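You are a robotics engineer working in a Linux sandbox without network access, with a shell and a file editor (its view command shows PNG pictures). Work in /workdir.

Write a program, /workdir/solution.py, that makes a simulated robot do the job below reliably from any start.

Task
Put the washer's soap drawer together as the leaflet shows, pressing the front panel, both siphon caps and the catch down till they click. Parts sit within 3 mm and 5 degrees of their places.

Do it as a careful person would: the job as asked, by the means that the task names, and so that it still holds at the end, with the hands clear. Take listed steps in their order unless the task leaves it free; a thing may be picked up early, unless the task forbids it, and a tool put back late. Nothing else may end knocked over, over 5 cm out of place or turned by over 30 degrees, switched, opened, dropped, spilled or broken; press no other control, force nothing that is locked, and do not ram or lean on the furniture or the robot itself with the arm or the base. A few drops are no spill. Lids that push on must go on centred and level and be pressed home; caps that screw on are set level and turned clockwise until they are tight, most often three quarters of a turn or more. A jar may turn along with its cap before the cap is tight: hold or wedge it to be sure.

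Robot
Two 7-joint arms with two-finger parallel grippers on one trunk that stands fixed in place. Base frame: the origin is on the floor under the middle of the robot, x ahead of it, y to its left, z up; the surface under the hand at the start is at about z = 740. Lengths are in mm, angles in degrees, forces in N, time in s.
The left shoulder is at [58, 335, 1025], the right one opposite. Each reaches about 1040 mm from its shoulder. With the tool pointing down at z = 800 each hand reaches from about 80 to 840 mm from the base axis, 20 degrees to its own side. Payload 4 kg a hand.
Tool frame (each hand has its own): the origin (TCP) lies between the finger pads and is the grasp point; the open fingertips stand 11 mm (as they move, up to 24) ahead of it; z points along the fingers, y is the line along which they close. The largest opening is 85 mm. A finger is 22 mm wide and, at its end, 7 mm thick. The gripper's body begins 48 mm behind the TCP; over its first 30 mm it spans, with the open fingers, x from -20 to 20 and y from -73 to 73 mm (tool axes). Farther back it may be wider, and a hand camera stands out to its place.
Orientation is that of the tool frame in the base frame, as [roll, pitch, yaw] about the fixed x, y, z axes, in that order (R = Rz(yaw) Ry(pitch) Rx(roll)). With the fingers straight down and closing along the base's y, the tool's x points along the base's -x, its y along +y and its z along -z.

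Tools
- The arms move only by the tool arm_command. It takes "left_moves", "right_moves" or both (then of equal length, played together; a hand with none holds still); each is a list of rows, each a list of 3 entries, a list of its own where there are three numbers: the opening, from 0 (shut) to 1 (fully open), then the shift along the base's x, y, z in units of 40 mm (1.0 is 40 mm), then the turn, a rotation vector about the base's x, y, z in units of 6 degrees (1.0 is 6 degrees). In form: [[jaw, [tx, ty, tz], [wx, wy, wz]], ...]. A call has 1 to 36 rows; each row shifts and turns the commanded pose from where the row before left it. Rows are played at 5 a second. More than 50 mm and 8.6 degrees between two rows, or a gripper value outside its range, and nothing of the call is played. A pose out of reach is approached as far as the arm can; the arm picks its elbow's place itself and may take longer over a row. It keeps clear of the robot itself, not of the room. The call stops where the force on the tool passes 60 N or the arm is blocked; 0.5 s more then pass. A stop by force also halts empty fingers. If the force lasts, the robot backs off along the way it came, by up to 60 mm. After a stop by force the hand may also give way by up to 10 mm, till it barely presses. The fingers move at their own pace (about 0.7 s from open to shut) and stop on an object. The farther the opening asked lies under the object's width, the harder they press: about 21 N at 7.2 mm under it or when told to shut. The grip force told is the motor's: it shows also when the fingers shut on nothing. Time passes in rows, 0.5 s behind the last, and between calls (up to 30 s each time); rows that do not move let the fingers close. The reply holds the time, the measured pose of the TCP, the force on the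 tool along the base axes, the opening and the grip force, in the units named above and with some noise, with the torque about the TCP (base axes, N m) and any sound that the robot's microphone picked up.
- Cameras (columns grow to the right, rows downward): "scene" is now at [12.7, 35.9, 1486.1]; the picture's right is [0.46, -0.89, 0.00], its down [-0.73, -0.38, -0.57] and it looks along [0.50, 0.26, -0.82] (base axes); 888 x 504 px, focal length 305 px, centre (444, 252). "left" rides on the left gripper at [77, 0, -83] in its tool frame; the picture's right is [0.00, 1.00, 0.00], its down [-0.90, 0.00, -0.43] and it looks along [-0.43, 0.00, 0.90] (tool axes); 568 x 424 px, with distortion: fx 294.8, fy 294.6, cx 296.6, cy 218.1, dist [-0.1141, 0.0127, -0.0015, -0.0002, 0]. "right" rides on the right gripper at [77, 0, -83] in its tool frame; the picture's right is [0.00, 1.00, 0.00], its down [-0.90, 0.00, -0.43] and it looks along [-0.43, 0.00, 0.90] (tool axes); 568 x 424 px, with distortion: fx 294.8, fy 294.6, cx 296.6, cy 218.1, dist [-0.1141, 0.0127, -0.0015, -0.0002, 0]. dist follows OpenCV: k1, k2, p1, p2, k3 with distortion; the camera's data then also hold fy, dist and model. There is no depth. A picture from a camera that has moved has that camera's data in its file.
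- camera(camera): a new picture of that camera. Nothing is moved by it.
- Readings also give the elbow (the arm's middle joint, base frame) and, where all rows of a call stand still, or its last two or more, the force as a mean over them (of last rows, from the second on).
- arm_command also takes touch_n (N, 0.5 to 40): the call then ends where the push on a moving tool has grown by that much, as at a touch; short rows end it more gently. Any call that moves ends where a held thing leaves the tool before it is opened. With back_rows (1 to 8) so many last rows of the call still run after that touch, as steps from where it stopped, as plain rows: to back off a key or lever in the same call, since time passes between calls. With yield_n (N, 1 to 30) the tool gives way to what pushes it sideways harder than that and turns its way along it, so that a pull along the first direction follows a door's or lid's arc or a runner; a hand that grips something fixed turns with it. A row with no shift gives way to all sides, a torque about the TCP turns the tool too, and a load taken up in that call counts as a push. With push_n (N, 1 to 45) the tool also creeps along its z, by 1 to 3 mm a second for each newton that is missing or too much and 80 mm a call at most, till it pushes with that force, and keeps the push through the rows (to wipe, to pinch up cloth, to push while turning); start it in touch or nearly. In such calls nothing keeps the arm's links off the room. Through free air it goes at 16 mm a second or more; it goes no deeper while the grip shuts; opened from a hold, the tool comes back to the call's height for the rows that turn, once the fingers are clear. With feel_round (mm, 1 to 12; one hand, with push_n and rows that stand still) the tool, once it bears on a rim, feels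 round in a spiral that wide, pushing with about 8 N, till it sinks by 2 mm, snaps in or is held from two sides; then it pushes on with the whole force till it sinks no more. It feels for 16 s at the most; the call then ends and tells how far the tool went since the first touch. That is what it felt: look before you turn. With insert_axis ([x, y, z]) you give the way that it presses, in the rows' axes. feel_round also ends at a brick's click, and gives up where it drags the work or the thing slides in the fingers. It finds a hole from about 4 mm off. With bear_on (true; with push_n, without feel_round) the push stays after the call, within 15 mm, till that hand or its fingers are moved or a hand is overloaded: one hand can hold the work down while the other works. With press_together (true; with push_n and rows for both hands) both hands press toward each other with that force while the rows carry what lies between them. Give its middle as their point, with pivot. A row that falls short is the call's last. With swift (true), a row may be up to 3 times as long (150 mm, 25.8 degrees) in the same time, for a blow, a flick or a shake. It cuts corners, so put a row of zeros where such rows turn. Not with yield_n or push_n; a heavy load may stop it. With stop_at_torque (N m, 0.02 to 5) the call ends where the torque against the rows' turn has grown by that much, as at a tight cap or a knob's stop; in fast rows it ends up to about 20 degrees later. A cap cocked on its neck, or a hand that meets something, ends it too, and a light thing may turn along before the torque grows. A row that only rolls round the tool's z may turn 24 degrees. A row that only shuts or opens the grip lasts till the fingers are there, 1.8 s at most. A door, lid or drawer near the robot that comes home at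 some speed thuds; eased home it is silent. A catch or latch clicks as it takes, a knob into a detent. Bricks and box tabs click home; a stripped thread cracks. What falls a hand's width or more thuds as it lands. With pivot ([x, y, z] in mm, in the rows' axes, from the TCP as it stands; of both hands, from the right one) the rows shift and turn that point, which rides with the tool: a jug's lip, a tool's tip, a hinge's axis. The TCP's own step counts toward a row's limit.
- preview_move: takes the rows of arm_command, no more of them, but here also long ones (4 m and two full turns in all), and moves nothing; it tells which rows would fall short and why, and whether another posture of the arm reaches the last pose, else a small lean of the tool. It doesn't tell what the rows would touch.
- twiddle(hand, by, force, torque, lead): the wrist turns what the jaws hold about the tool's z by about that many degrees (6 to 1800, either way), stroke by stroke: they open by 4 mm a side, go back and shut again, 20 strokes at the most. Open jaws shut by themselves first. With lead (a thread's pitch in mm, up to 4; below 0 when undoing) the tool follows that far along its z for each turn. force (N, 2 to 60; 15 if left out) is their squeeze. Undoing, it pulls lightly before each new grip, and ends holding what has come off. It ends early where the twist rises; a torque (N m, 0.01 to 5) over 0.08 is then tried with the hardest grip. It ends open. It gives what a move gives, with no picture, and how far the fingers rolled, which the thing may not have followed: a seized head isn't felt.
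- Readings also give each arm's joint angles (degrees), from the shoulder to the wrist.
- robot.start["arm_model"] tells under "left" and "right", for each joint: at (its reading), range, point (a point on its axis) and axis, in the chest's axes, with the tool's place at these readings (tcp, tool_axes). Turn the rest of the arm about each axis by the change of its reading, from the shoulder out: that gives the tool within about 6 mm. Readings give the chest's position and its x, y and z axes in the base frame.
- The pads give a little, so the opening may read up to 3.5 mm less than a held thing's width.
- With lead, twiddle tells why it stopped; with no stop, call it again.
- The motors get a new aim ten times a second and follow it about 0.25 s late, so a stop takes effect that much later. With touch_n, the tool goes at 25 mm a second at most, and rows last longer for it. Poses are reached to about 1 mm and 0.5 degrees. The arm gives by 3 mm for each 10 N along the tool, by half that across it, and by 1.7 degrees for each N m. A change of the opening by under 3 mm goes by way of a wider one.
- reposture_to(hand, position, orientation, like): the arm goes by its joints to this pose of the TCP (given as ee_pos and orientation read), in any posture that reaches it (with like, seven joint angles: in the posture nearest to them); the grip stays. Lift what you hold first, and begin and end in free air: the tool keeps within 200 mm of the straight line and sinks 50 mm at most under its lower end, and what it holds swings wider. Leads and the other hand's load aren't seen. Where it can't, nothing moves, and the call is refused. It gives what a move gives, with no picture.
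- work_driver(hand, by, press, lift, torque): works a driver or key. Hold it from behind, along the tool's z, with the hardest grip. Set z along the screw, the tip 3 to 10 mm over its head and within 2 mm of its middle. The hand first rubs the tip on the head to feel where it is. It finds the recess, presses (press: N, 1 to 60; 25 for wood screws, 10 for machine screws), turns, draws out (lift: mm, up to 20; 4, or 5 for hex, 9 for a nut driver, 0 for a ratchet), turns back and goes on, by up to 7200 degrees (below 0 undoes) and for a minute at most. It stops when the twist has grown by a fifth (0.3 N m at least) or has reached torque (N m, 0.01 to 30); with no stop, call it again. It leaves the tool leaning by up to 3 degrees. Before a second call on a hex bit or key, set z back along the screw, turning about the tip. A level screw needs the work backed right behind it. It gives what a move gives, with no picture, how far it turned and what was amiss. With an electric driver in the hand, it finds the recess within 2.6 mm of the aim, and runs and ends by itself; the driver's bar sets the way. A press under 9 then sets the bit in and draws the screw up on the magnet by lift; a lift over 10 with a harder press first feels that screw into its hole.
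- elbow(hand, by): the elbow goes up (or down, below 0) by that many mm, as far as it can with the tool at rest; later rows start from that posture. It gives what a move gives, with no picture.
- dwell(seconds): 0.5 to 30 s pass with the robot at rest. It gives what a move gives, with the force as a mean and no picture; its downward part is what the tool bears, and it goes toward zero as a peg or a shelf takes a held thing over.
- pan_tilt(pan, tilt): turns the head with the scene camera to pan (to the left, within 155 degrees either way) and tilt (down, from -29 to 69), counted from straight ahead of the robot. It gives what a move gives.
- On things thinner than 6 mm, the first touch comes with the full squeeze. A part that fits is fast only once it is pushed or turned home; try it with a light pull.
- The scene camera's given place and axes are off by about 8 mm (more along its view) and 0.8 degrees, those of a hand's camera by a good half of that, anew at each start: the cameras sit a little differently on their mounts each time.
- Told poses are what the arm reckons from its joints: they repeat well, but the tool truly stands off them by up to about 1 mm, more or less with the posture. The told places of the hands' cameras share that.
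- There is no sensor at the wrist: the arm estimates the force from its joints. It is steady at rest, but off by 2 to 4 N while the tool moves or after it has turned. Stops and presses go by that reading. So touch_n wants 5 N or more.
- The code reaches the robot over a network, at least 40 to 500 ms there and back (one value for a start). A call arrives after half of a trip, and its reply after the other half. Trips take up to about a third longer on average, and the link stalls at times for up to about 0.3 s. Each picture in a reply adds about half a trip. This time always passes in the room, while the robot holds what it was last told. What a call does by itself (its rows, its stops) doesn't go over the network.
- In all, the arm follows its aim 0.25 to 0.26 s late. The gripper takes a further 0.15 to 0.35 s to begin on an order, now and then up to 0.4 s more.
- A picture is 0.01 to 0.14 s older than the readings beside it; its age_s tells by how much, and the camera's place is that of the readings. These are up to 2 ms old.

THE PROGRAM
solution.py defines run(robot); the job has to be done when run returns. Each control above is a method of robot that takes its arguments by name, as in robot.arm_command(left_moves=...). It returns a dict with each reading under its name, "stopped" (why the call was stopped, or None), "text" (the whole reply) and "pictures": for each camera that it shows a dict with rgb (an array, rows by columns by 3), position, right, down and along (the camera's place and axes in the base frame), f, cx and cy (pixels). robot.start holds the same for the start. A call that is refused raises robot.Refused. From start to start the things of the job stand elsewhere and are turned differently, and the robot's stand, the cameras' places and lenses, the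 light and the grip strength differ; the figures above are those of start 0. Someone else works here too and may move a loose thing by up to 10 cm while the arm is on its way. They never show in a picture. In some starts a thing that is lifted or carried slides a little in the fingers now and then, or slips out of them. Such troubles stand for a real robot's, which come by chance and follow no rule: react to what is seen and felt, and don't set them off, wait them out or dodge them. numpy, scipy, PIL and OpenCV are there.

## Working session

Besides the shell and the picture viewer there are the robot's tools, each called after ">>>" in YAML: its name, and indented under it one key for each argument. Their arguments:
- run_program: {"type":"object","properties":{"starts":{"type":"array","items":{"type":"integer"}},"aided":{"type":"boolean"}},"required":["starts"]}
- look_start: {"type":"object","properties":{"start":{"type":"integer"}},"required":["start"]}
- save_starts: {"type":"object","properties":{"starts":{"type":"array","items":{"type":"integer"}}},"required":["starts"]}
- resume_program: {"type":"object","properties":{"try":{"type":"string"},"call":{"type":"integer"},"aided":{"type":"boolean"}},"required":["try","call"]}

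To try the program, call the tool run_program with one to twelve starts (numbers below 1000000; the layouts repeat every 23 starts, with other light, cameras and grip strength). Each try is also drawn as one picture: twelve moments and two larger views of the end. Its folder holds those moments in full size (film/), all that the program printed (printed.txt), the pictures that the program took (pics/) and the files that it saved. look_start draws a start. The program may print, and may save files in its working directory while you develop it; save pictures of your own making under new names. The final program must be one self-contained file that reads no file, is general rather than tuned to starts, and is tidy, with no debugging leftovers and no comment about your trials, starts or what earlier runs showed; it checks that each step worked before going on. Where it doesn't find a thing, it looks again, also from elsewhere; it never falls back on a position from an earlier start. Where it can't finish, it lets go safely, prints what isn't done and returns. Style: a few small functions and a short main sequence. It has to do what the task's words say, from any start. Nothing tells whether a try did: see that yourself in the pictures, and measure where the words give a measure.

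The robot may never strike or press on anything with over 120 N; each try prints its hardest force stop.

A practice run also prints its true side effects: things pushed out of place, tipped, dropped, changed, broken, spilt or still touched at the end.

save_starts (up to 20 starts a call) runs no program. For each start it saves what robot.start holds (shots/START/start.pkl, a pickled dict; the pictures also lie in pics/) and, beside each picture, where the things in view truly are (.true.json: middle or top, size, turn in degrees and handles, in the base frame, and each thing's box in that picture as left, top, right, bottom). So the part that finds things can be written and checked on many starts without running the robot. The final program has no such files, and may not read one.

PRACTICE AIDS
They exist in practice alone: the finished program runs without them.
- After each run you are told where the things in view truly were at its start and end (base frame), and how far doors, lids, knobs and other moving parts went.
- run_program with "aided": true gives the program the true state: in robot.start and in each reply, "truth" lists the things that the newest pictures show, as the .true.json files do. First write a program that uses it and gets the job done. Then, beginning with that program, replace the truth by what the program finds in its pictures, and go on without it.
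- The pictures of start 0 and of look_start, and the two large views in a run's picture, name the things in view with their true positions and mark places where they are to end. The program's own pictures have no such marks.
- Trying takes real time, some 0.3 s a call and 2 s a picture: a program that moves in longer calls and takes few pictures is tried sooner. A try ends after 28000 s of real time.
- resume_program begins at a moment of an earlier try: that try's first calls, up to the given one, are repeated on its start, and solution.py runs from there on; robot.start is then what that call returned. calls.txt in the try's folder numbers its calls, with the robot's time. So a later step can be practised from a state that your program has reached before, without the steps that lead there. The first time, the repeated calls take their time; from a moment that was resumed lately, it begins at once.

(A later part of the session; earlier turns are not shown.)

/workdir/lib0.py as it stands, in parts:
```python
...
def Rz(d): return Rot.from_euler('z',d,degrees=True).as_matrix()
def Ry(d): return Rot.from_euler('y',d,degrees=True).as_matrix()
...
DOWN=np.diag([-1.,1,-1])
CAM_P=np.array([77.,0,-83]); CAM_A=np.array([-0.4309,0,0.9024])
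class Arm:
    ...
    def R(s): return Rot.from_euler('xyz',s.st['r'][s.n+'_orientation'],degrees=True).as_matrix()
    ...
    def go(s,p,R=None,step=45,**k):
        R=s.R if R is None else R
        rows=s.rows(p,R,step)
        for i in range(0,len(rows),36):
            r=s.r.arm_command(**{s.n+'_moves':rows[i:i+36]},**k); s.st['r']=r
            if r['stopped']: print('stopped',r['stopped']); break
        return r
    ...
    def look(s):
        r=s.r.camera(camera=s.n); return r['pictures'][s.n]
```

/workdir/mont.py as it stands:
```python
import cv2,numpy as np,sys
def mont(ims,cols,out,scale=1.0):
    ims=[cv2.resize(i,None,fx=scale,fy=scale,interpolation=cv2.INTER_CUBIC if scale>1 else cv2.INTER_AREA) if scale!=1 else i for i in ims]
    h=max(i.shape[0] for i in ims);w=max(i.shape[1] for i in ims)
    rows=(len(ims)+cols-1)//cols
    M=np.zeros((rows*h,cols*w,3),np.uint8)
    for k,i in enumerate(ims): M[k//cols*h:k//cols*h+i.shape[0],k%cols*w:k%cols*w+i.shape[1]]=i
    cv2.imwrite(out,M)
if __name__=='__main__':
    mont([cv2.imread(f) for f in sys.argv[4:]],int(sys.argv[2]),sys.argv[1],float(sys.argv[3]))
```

View /workdir/v/a.png

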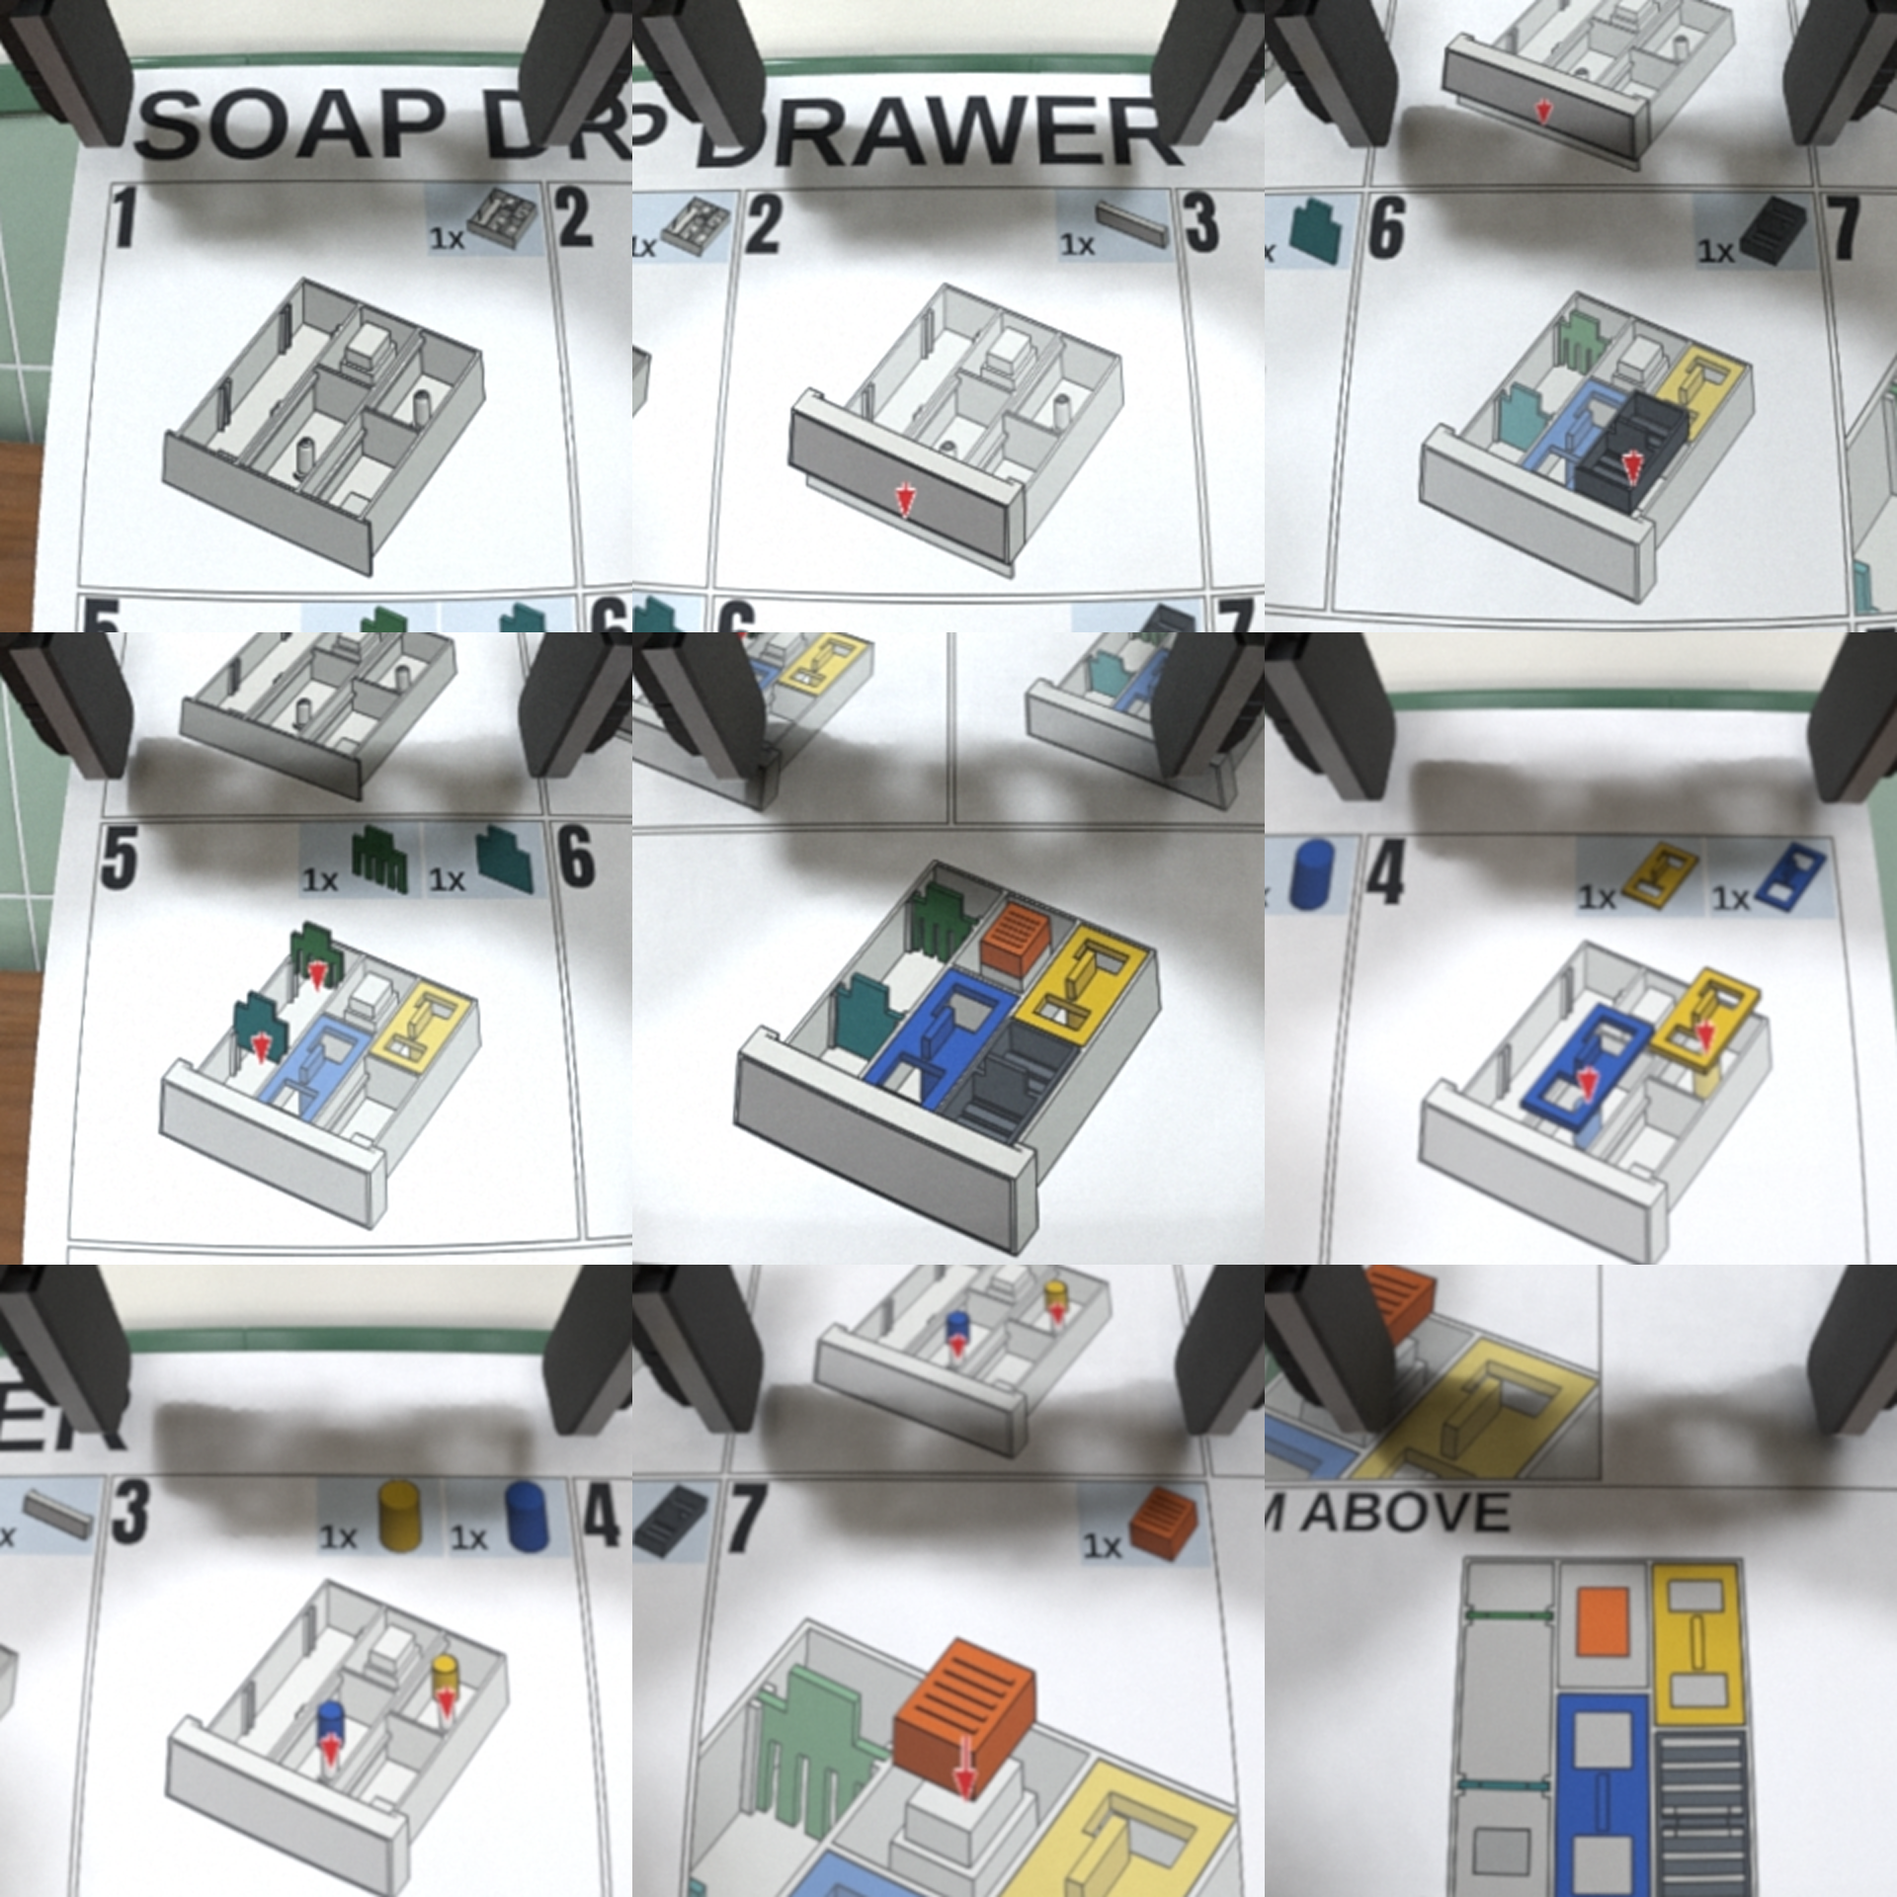

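```bash
cd /workdir; cat >> lib0.py <<'E'
def yaw_of(R):
    return np.degrees(np.arctan2(-R[0,1],R[1,1]))
def unwrap_yaw(name,a):
    return (a+30)%360-30 if name=='left' else -((-a+30)%360-30)
def goyaw(A,p,a,pitch=0,step=45):
    a=unwrap_yaw(A.n,a)
    a0=unwrap_yaw(A.n,yaw_of(A.R)); p0=A.p
    n=int(np.ceil(abs(a-a0)/150))
    for i in range(1,n):
        A.go(p0+(np.array(p)-p0)*i/n*[1,1,0],Rz(a0+(a-a0)*i/n)@Ry(pitch)@DOWN,step)
    A.go(p,Rz(a)@Ry(pitch)@DOWN,step)
def view(A,target,a,pitch,dist,safe=None):
    Rt=Rz(a)@Ry(pitch)@DOWN
    d=Rt@np.array([-0.33,0,0.944])
    p=np.array(target)-d*dist-Rt@CAM_P
    if safe:
        if A.p[2]<safe: A.go([*A.p[:2],safe])
        goyaw(A,[p[0],p[1],max(p[2],safe)],a,pitch)
    goyaw(A,p,a,pitch)
    robot=A.r; A.st['r']=robot.dwell(seconds=0.5)
    pic=A.look()
    A.st.setdefault('log',[]).append(dict(hand=A.n,p=A.p,R=A.R,pic=pic,jaw=A.jaw))
    if np.linalg.norm(A.p-p)>3: print('short',p,A.p)
E
cat > e1.py <<'E'
def run(robot):
    st={'r':robot.start}
    L=Arm(robot,'left',st); R=Arm(robot,'right',st)
    T={t['name']:t for t in robot.start['truth']}
    r=R.go([430,-450,1060])
    c=np.array(T['soap drawer body']['centre']); c[2]=790
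    for a in (0,90,180,270):
        view(L,c,a+2,15,215)
        view(L,c,a+47,-15,200)
    for a in (272,182,92,2):
        for s in (-1,1):
            view(L,c+Rz(a)@[10,s*45,0],a,5,150)
    c=np.array(T['drawer front panel']['centre']); y=T['drawer front panel']['yaw']; ex=Rz(y)@[1,0,0]
    for a in (y+180,y+270,y,y+90):
        view(L,c,a,-20 if a!=y else -5,190,safe=900)
    for s in (1,-1):
        view(L,c+s*ex*85,y-90,-30,140,safe=900)
    for n in ('release catch','blue grille','blue siphon cap'):
        c=np.array(T[n]['centre']); y=T[n]['yaw']
        for a in (0,90):
            view(L,c,(y+a)%180,10 if a else -15,135 if n!='blue siphon cap' else 160,safe=900)
    L.go([500,350,1050])
    for n in ('yellow grille','tablet sieve','small pine holder'):
        c=np.array(T[n]['centre']); y=T[n]['yaw']
        if 'pine' in n: c[2]=790
        for a in (0,90,180):
            view(R,c,(y%90-90)-a,(10 if a==90 else -15) if 'pine' not in n else -20,140 if 'pine' not in n else 150,safe=900)
    pickle.dump(st['log'],open('log.pkl','wb'))
E
cat lib0.py e1.py > solution.py
```

```text
(no output)
```

>>> run_program:
  starts: [14]
  aided: true

```text
start 14: the program ran to its end; ended at 215 s after 157 calls; force stops 0; side effects: none; picture: runs/006_start14/film.png
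truly, at the start (base frame, mm): soap drawer body middle [587.0, -27.0, 771.0], turned -178.0 degrees; blue grille middle [406.0, -1.0, 753.0], turned 58.0 degrees; yellow grille middle [551.0, -227.0, 753.0], turned -49.0 degrees; tablet sieve middle [517.0, -400.0, 762.0], turned 170.0 degrees; liquid gate middle [652.0, -317.0, 781.0], turned -116.0 degrees; powder comb middle [687.0, -335.0, 781.0], turned -116.0 degrees; blue siphon cap middle [597.0, 108.0, 758.0], turned -26.0 degrees; yellow siphon cap middle [643.0, -236.0, 758.0], turned 106.0 degrees; release catch middle [442.0, 115.0, 751.0], turned -107.0 degrees; drawer front panel middle [570.0, 258.0, 773.0], turned -161.0 degrees; small pine holder middle [670.0, -326.0, 753.0], turned -26.0 degrees
truly, at the end (base frame, mm): soap drawer body middle [587.0, -27.0, 771.0], turned -178.0 degrees; blue grille middle [406.0, -1.0, 753.0], turned 58.0 degrees; yellow grille middle [551.0, -227.0, 753.0], turned -49.0 degrees; tablet sieve middle [517.0, -400.0, 762.0], turned 170.0 degrees; liquid gate middle [652.0, -317.0, 781.0], turned -116.0 degrees; powder comb middle [687.0, -335.0, 781.0], turned -116.0 degrees; blue siphon cap middle [597.0, 108.0, 758.0], turned -26.0 degrees; yellow siphon cap middle [643.0, -236.0, 758.0], turned 106.0 degrees; release catch middle [442.0, 115.0, 751.0], turned -107.0 degrees; drawer front panel middle [570.0, 258.0, 773.0], turned -161.0 degrees; small pine holder middle [670.0, -326.0, 753.0], turned -26.0 degrees; leaflet middle [852.0, -72.0, 873.0], turned -86.0 degrees
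short [623.86931042 -25.71249531 904.3066069 ] [608.9 -13.4 915.4]
short [599.2559309  -38.42884046 895.04196192] [597.6 -33.4 895.6]
```

```bash
cd /workdir; ls runs/006_start14 runs/006_start14/pics | head -20; python3 - <<'E'
import cv2,glob,pickle
from mont import mont
f=glob.glob('runs/006_start14/**/log.pkl',recursive=True)+glob.glob('log.pkl'); print(f)
L=pickle.load(open(f[0],'rb')); print(len(L))
mont([l['pic']['rgb'][:,:,::-1] for l in L[:8]],3,'v/a.png',1.15)
E
```

```text
runs/006_start14:
calls.txt
film
film.png
log.pkl
pics
printed.txt
solution.py

runs/006_start14/pics:
000_left.json
000_left.png
000_right.json
000_right.png
000_scene.json
000_scene.png
005_left.json
005_left.png
008_left.json
008_left.png
['runs/006_start14/log.pkl']
37
```

View /workdir/v/a.png

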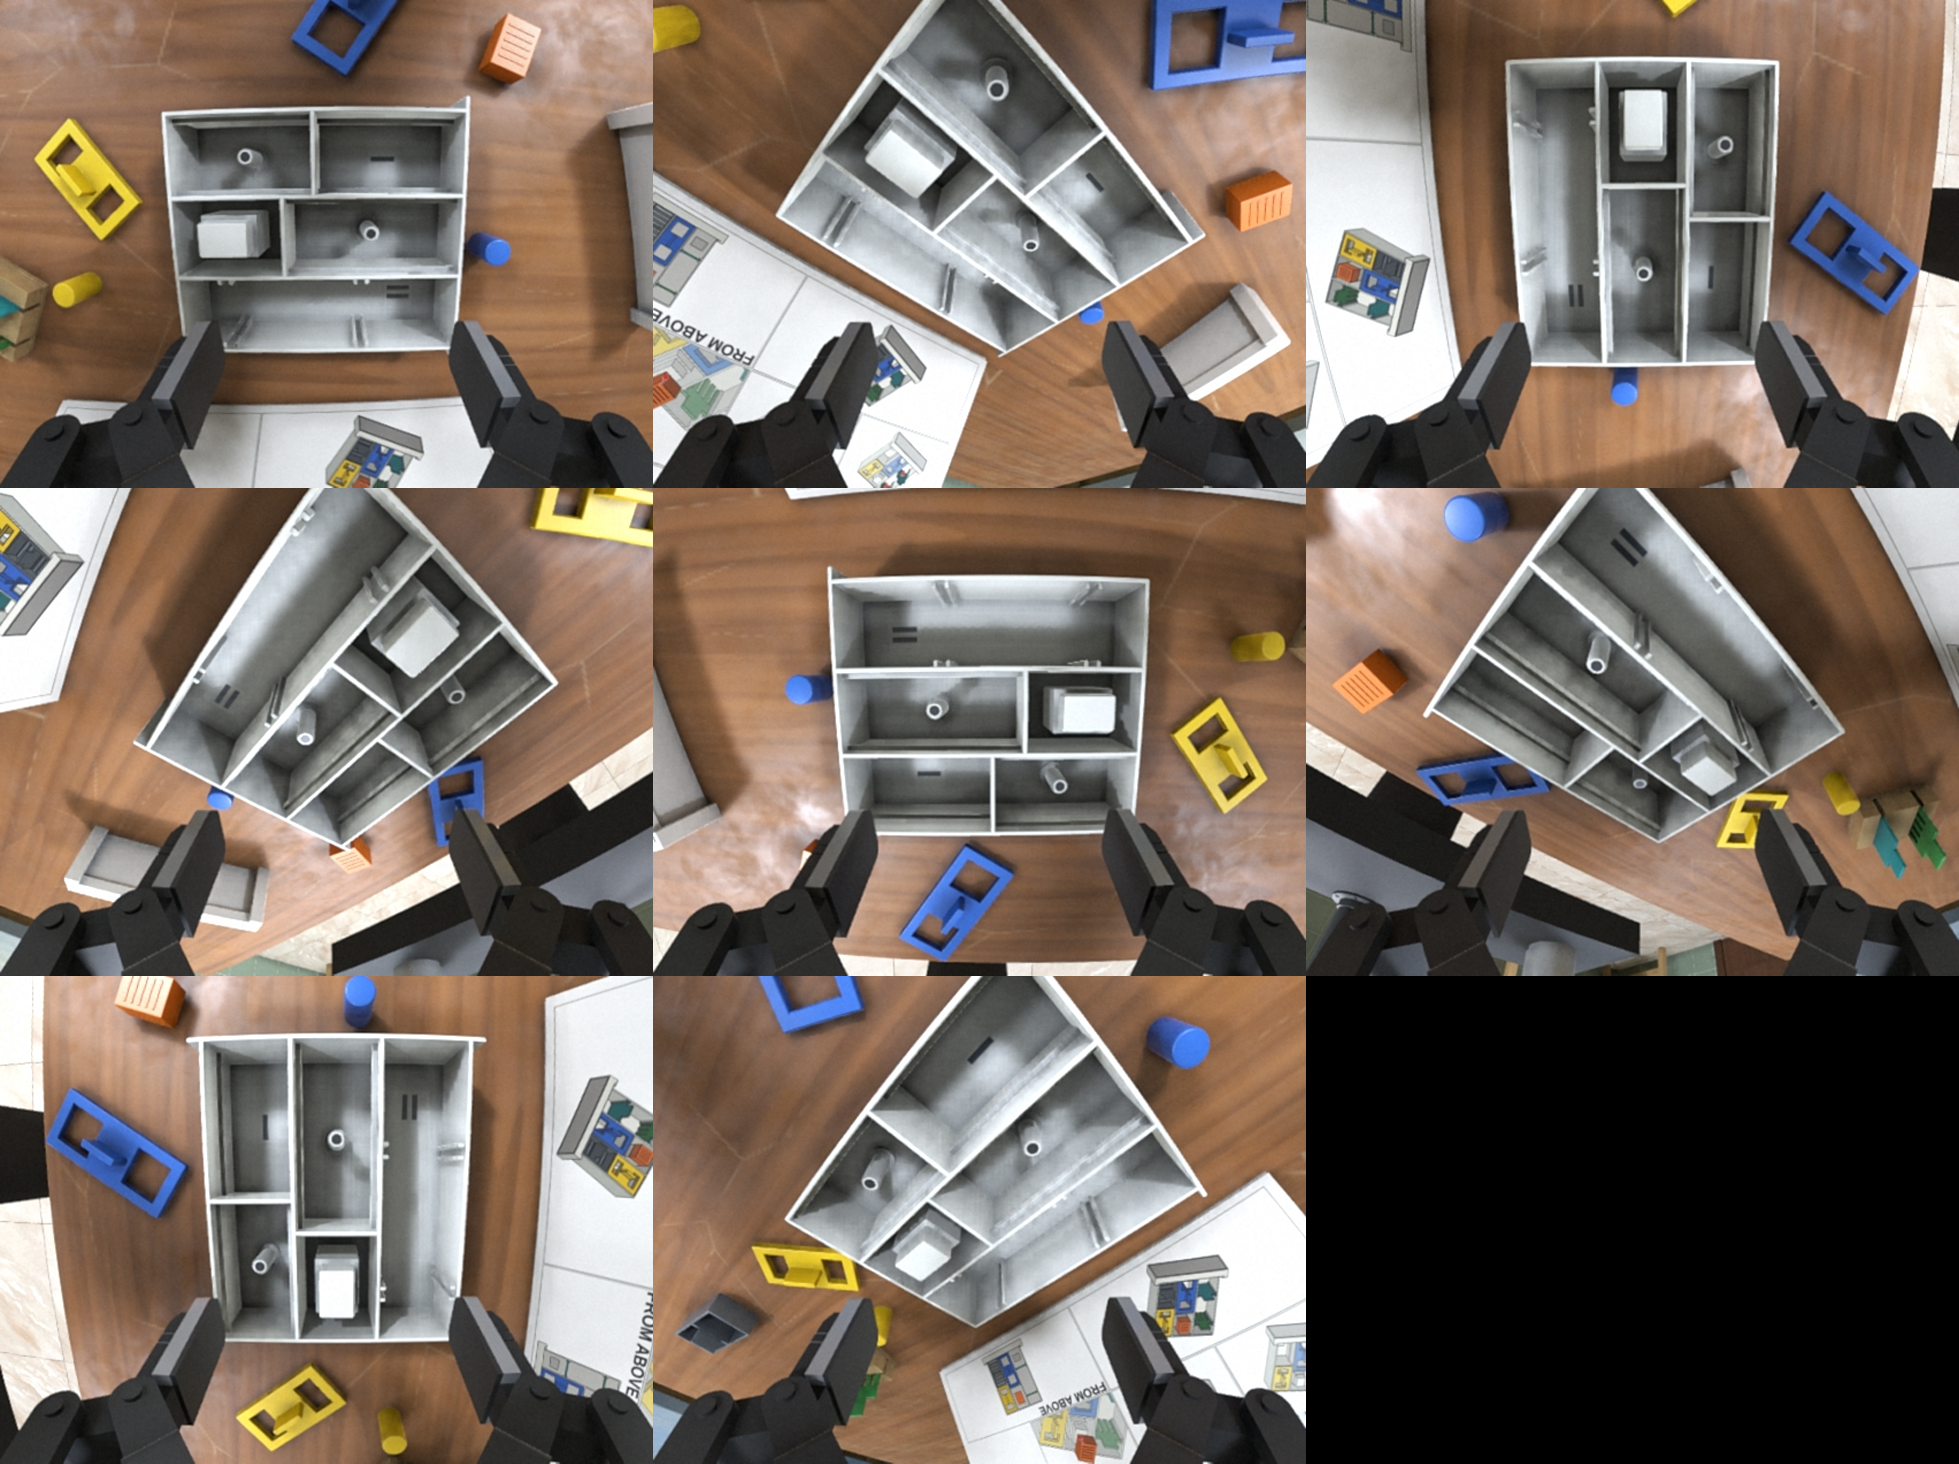

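```bash
cd /workdir; python3 - <<'E'
import cv2,glob,pickle
from mont import mont
L=pickle.load(open('runs/006_start14/log.pkl','rb'))
mont([l['pic']['rgb'][20:340,60:520,::-1] for l in L[16:22]],3,'v/a.png',1.4)
mont([l['pic']['rgb'][40:300,150:450,::-1] for l in L[22:]],5,'v/b.png',1.33)
E
```

```text
(no output)
```

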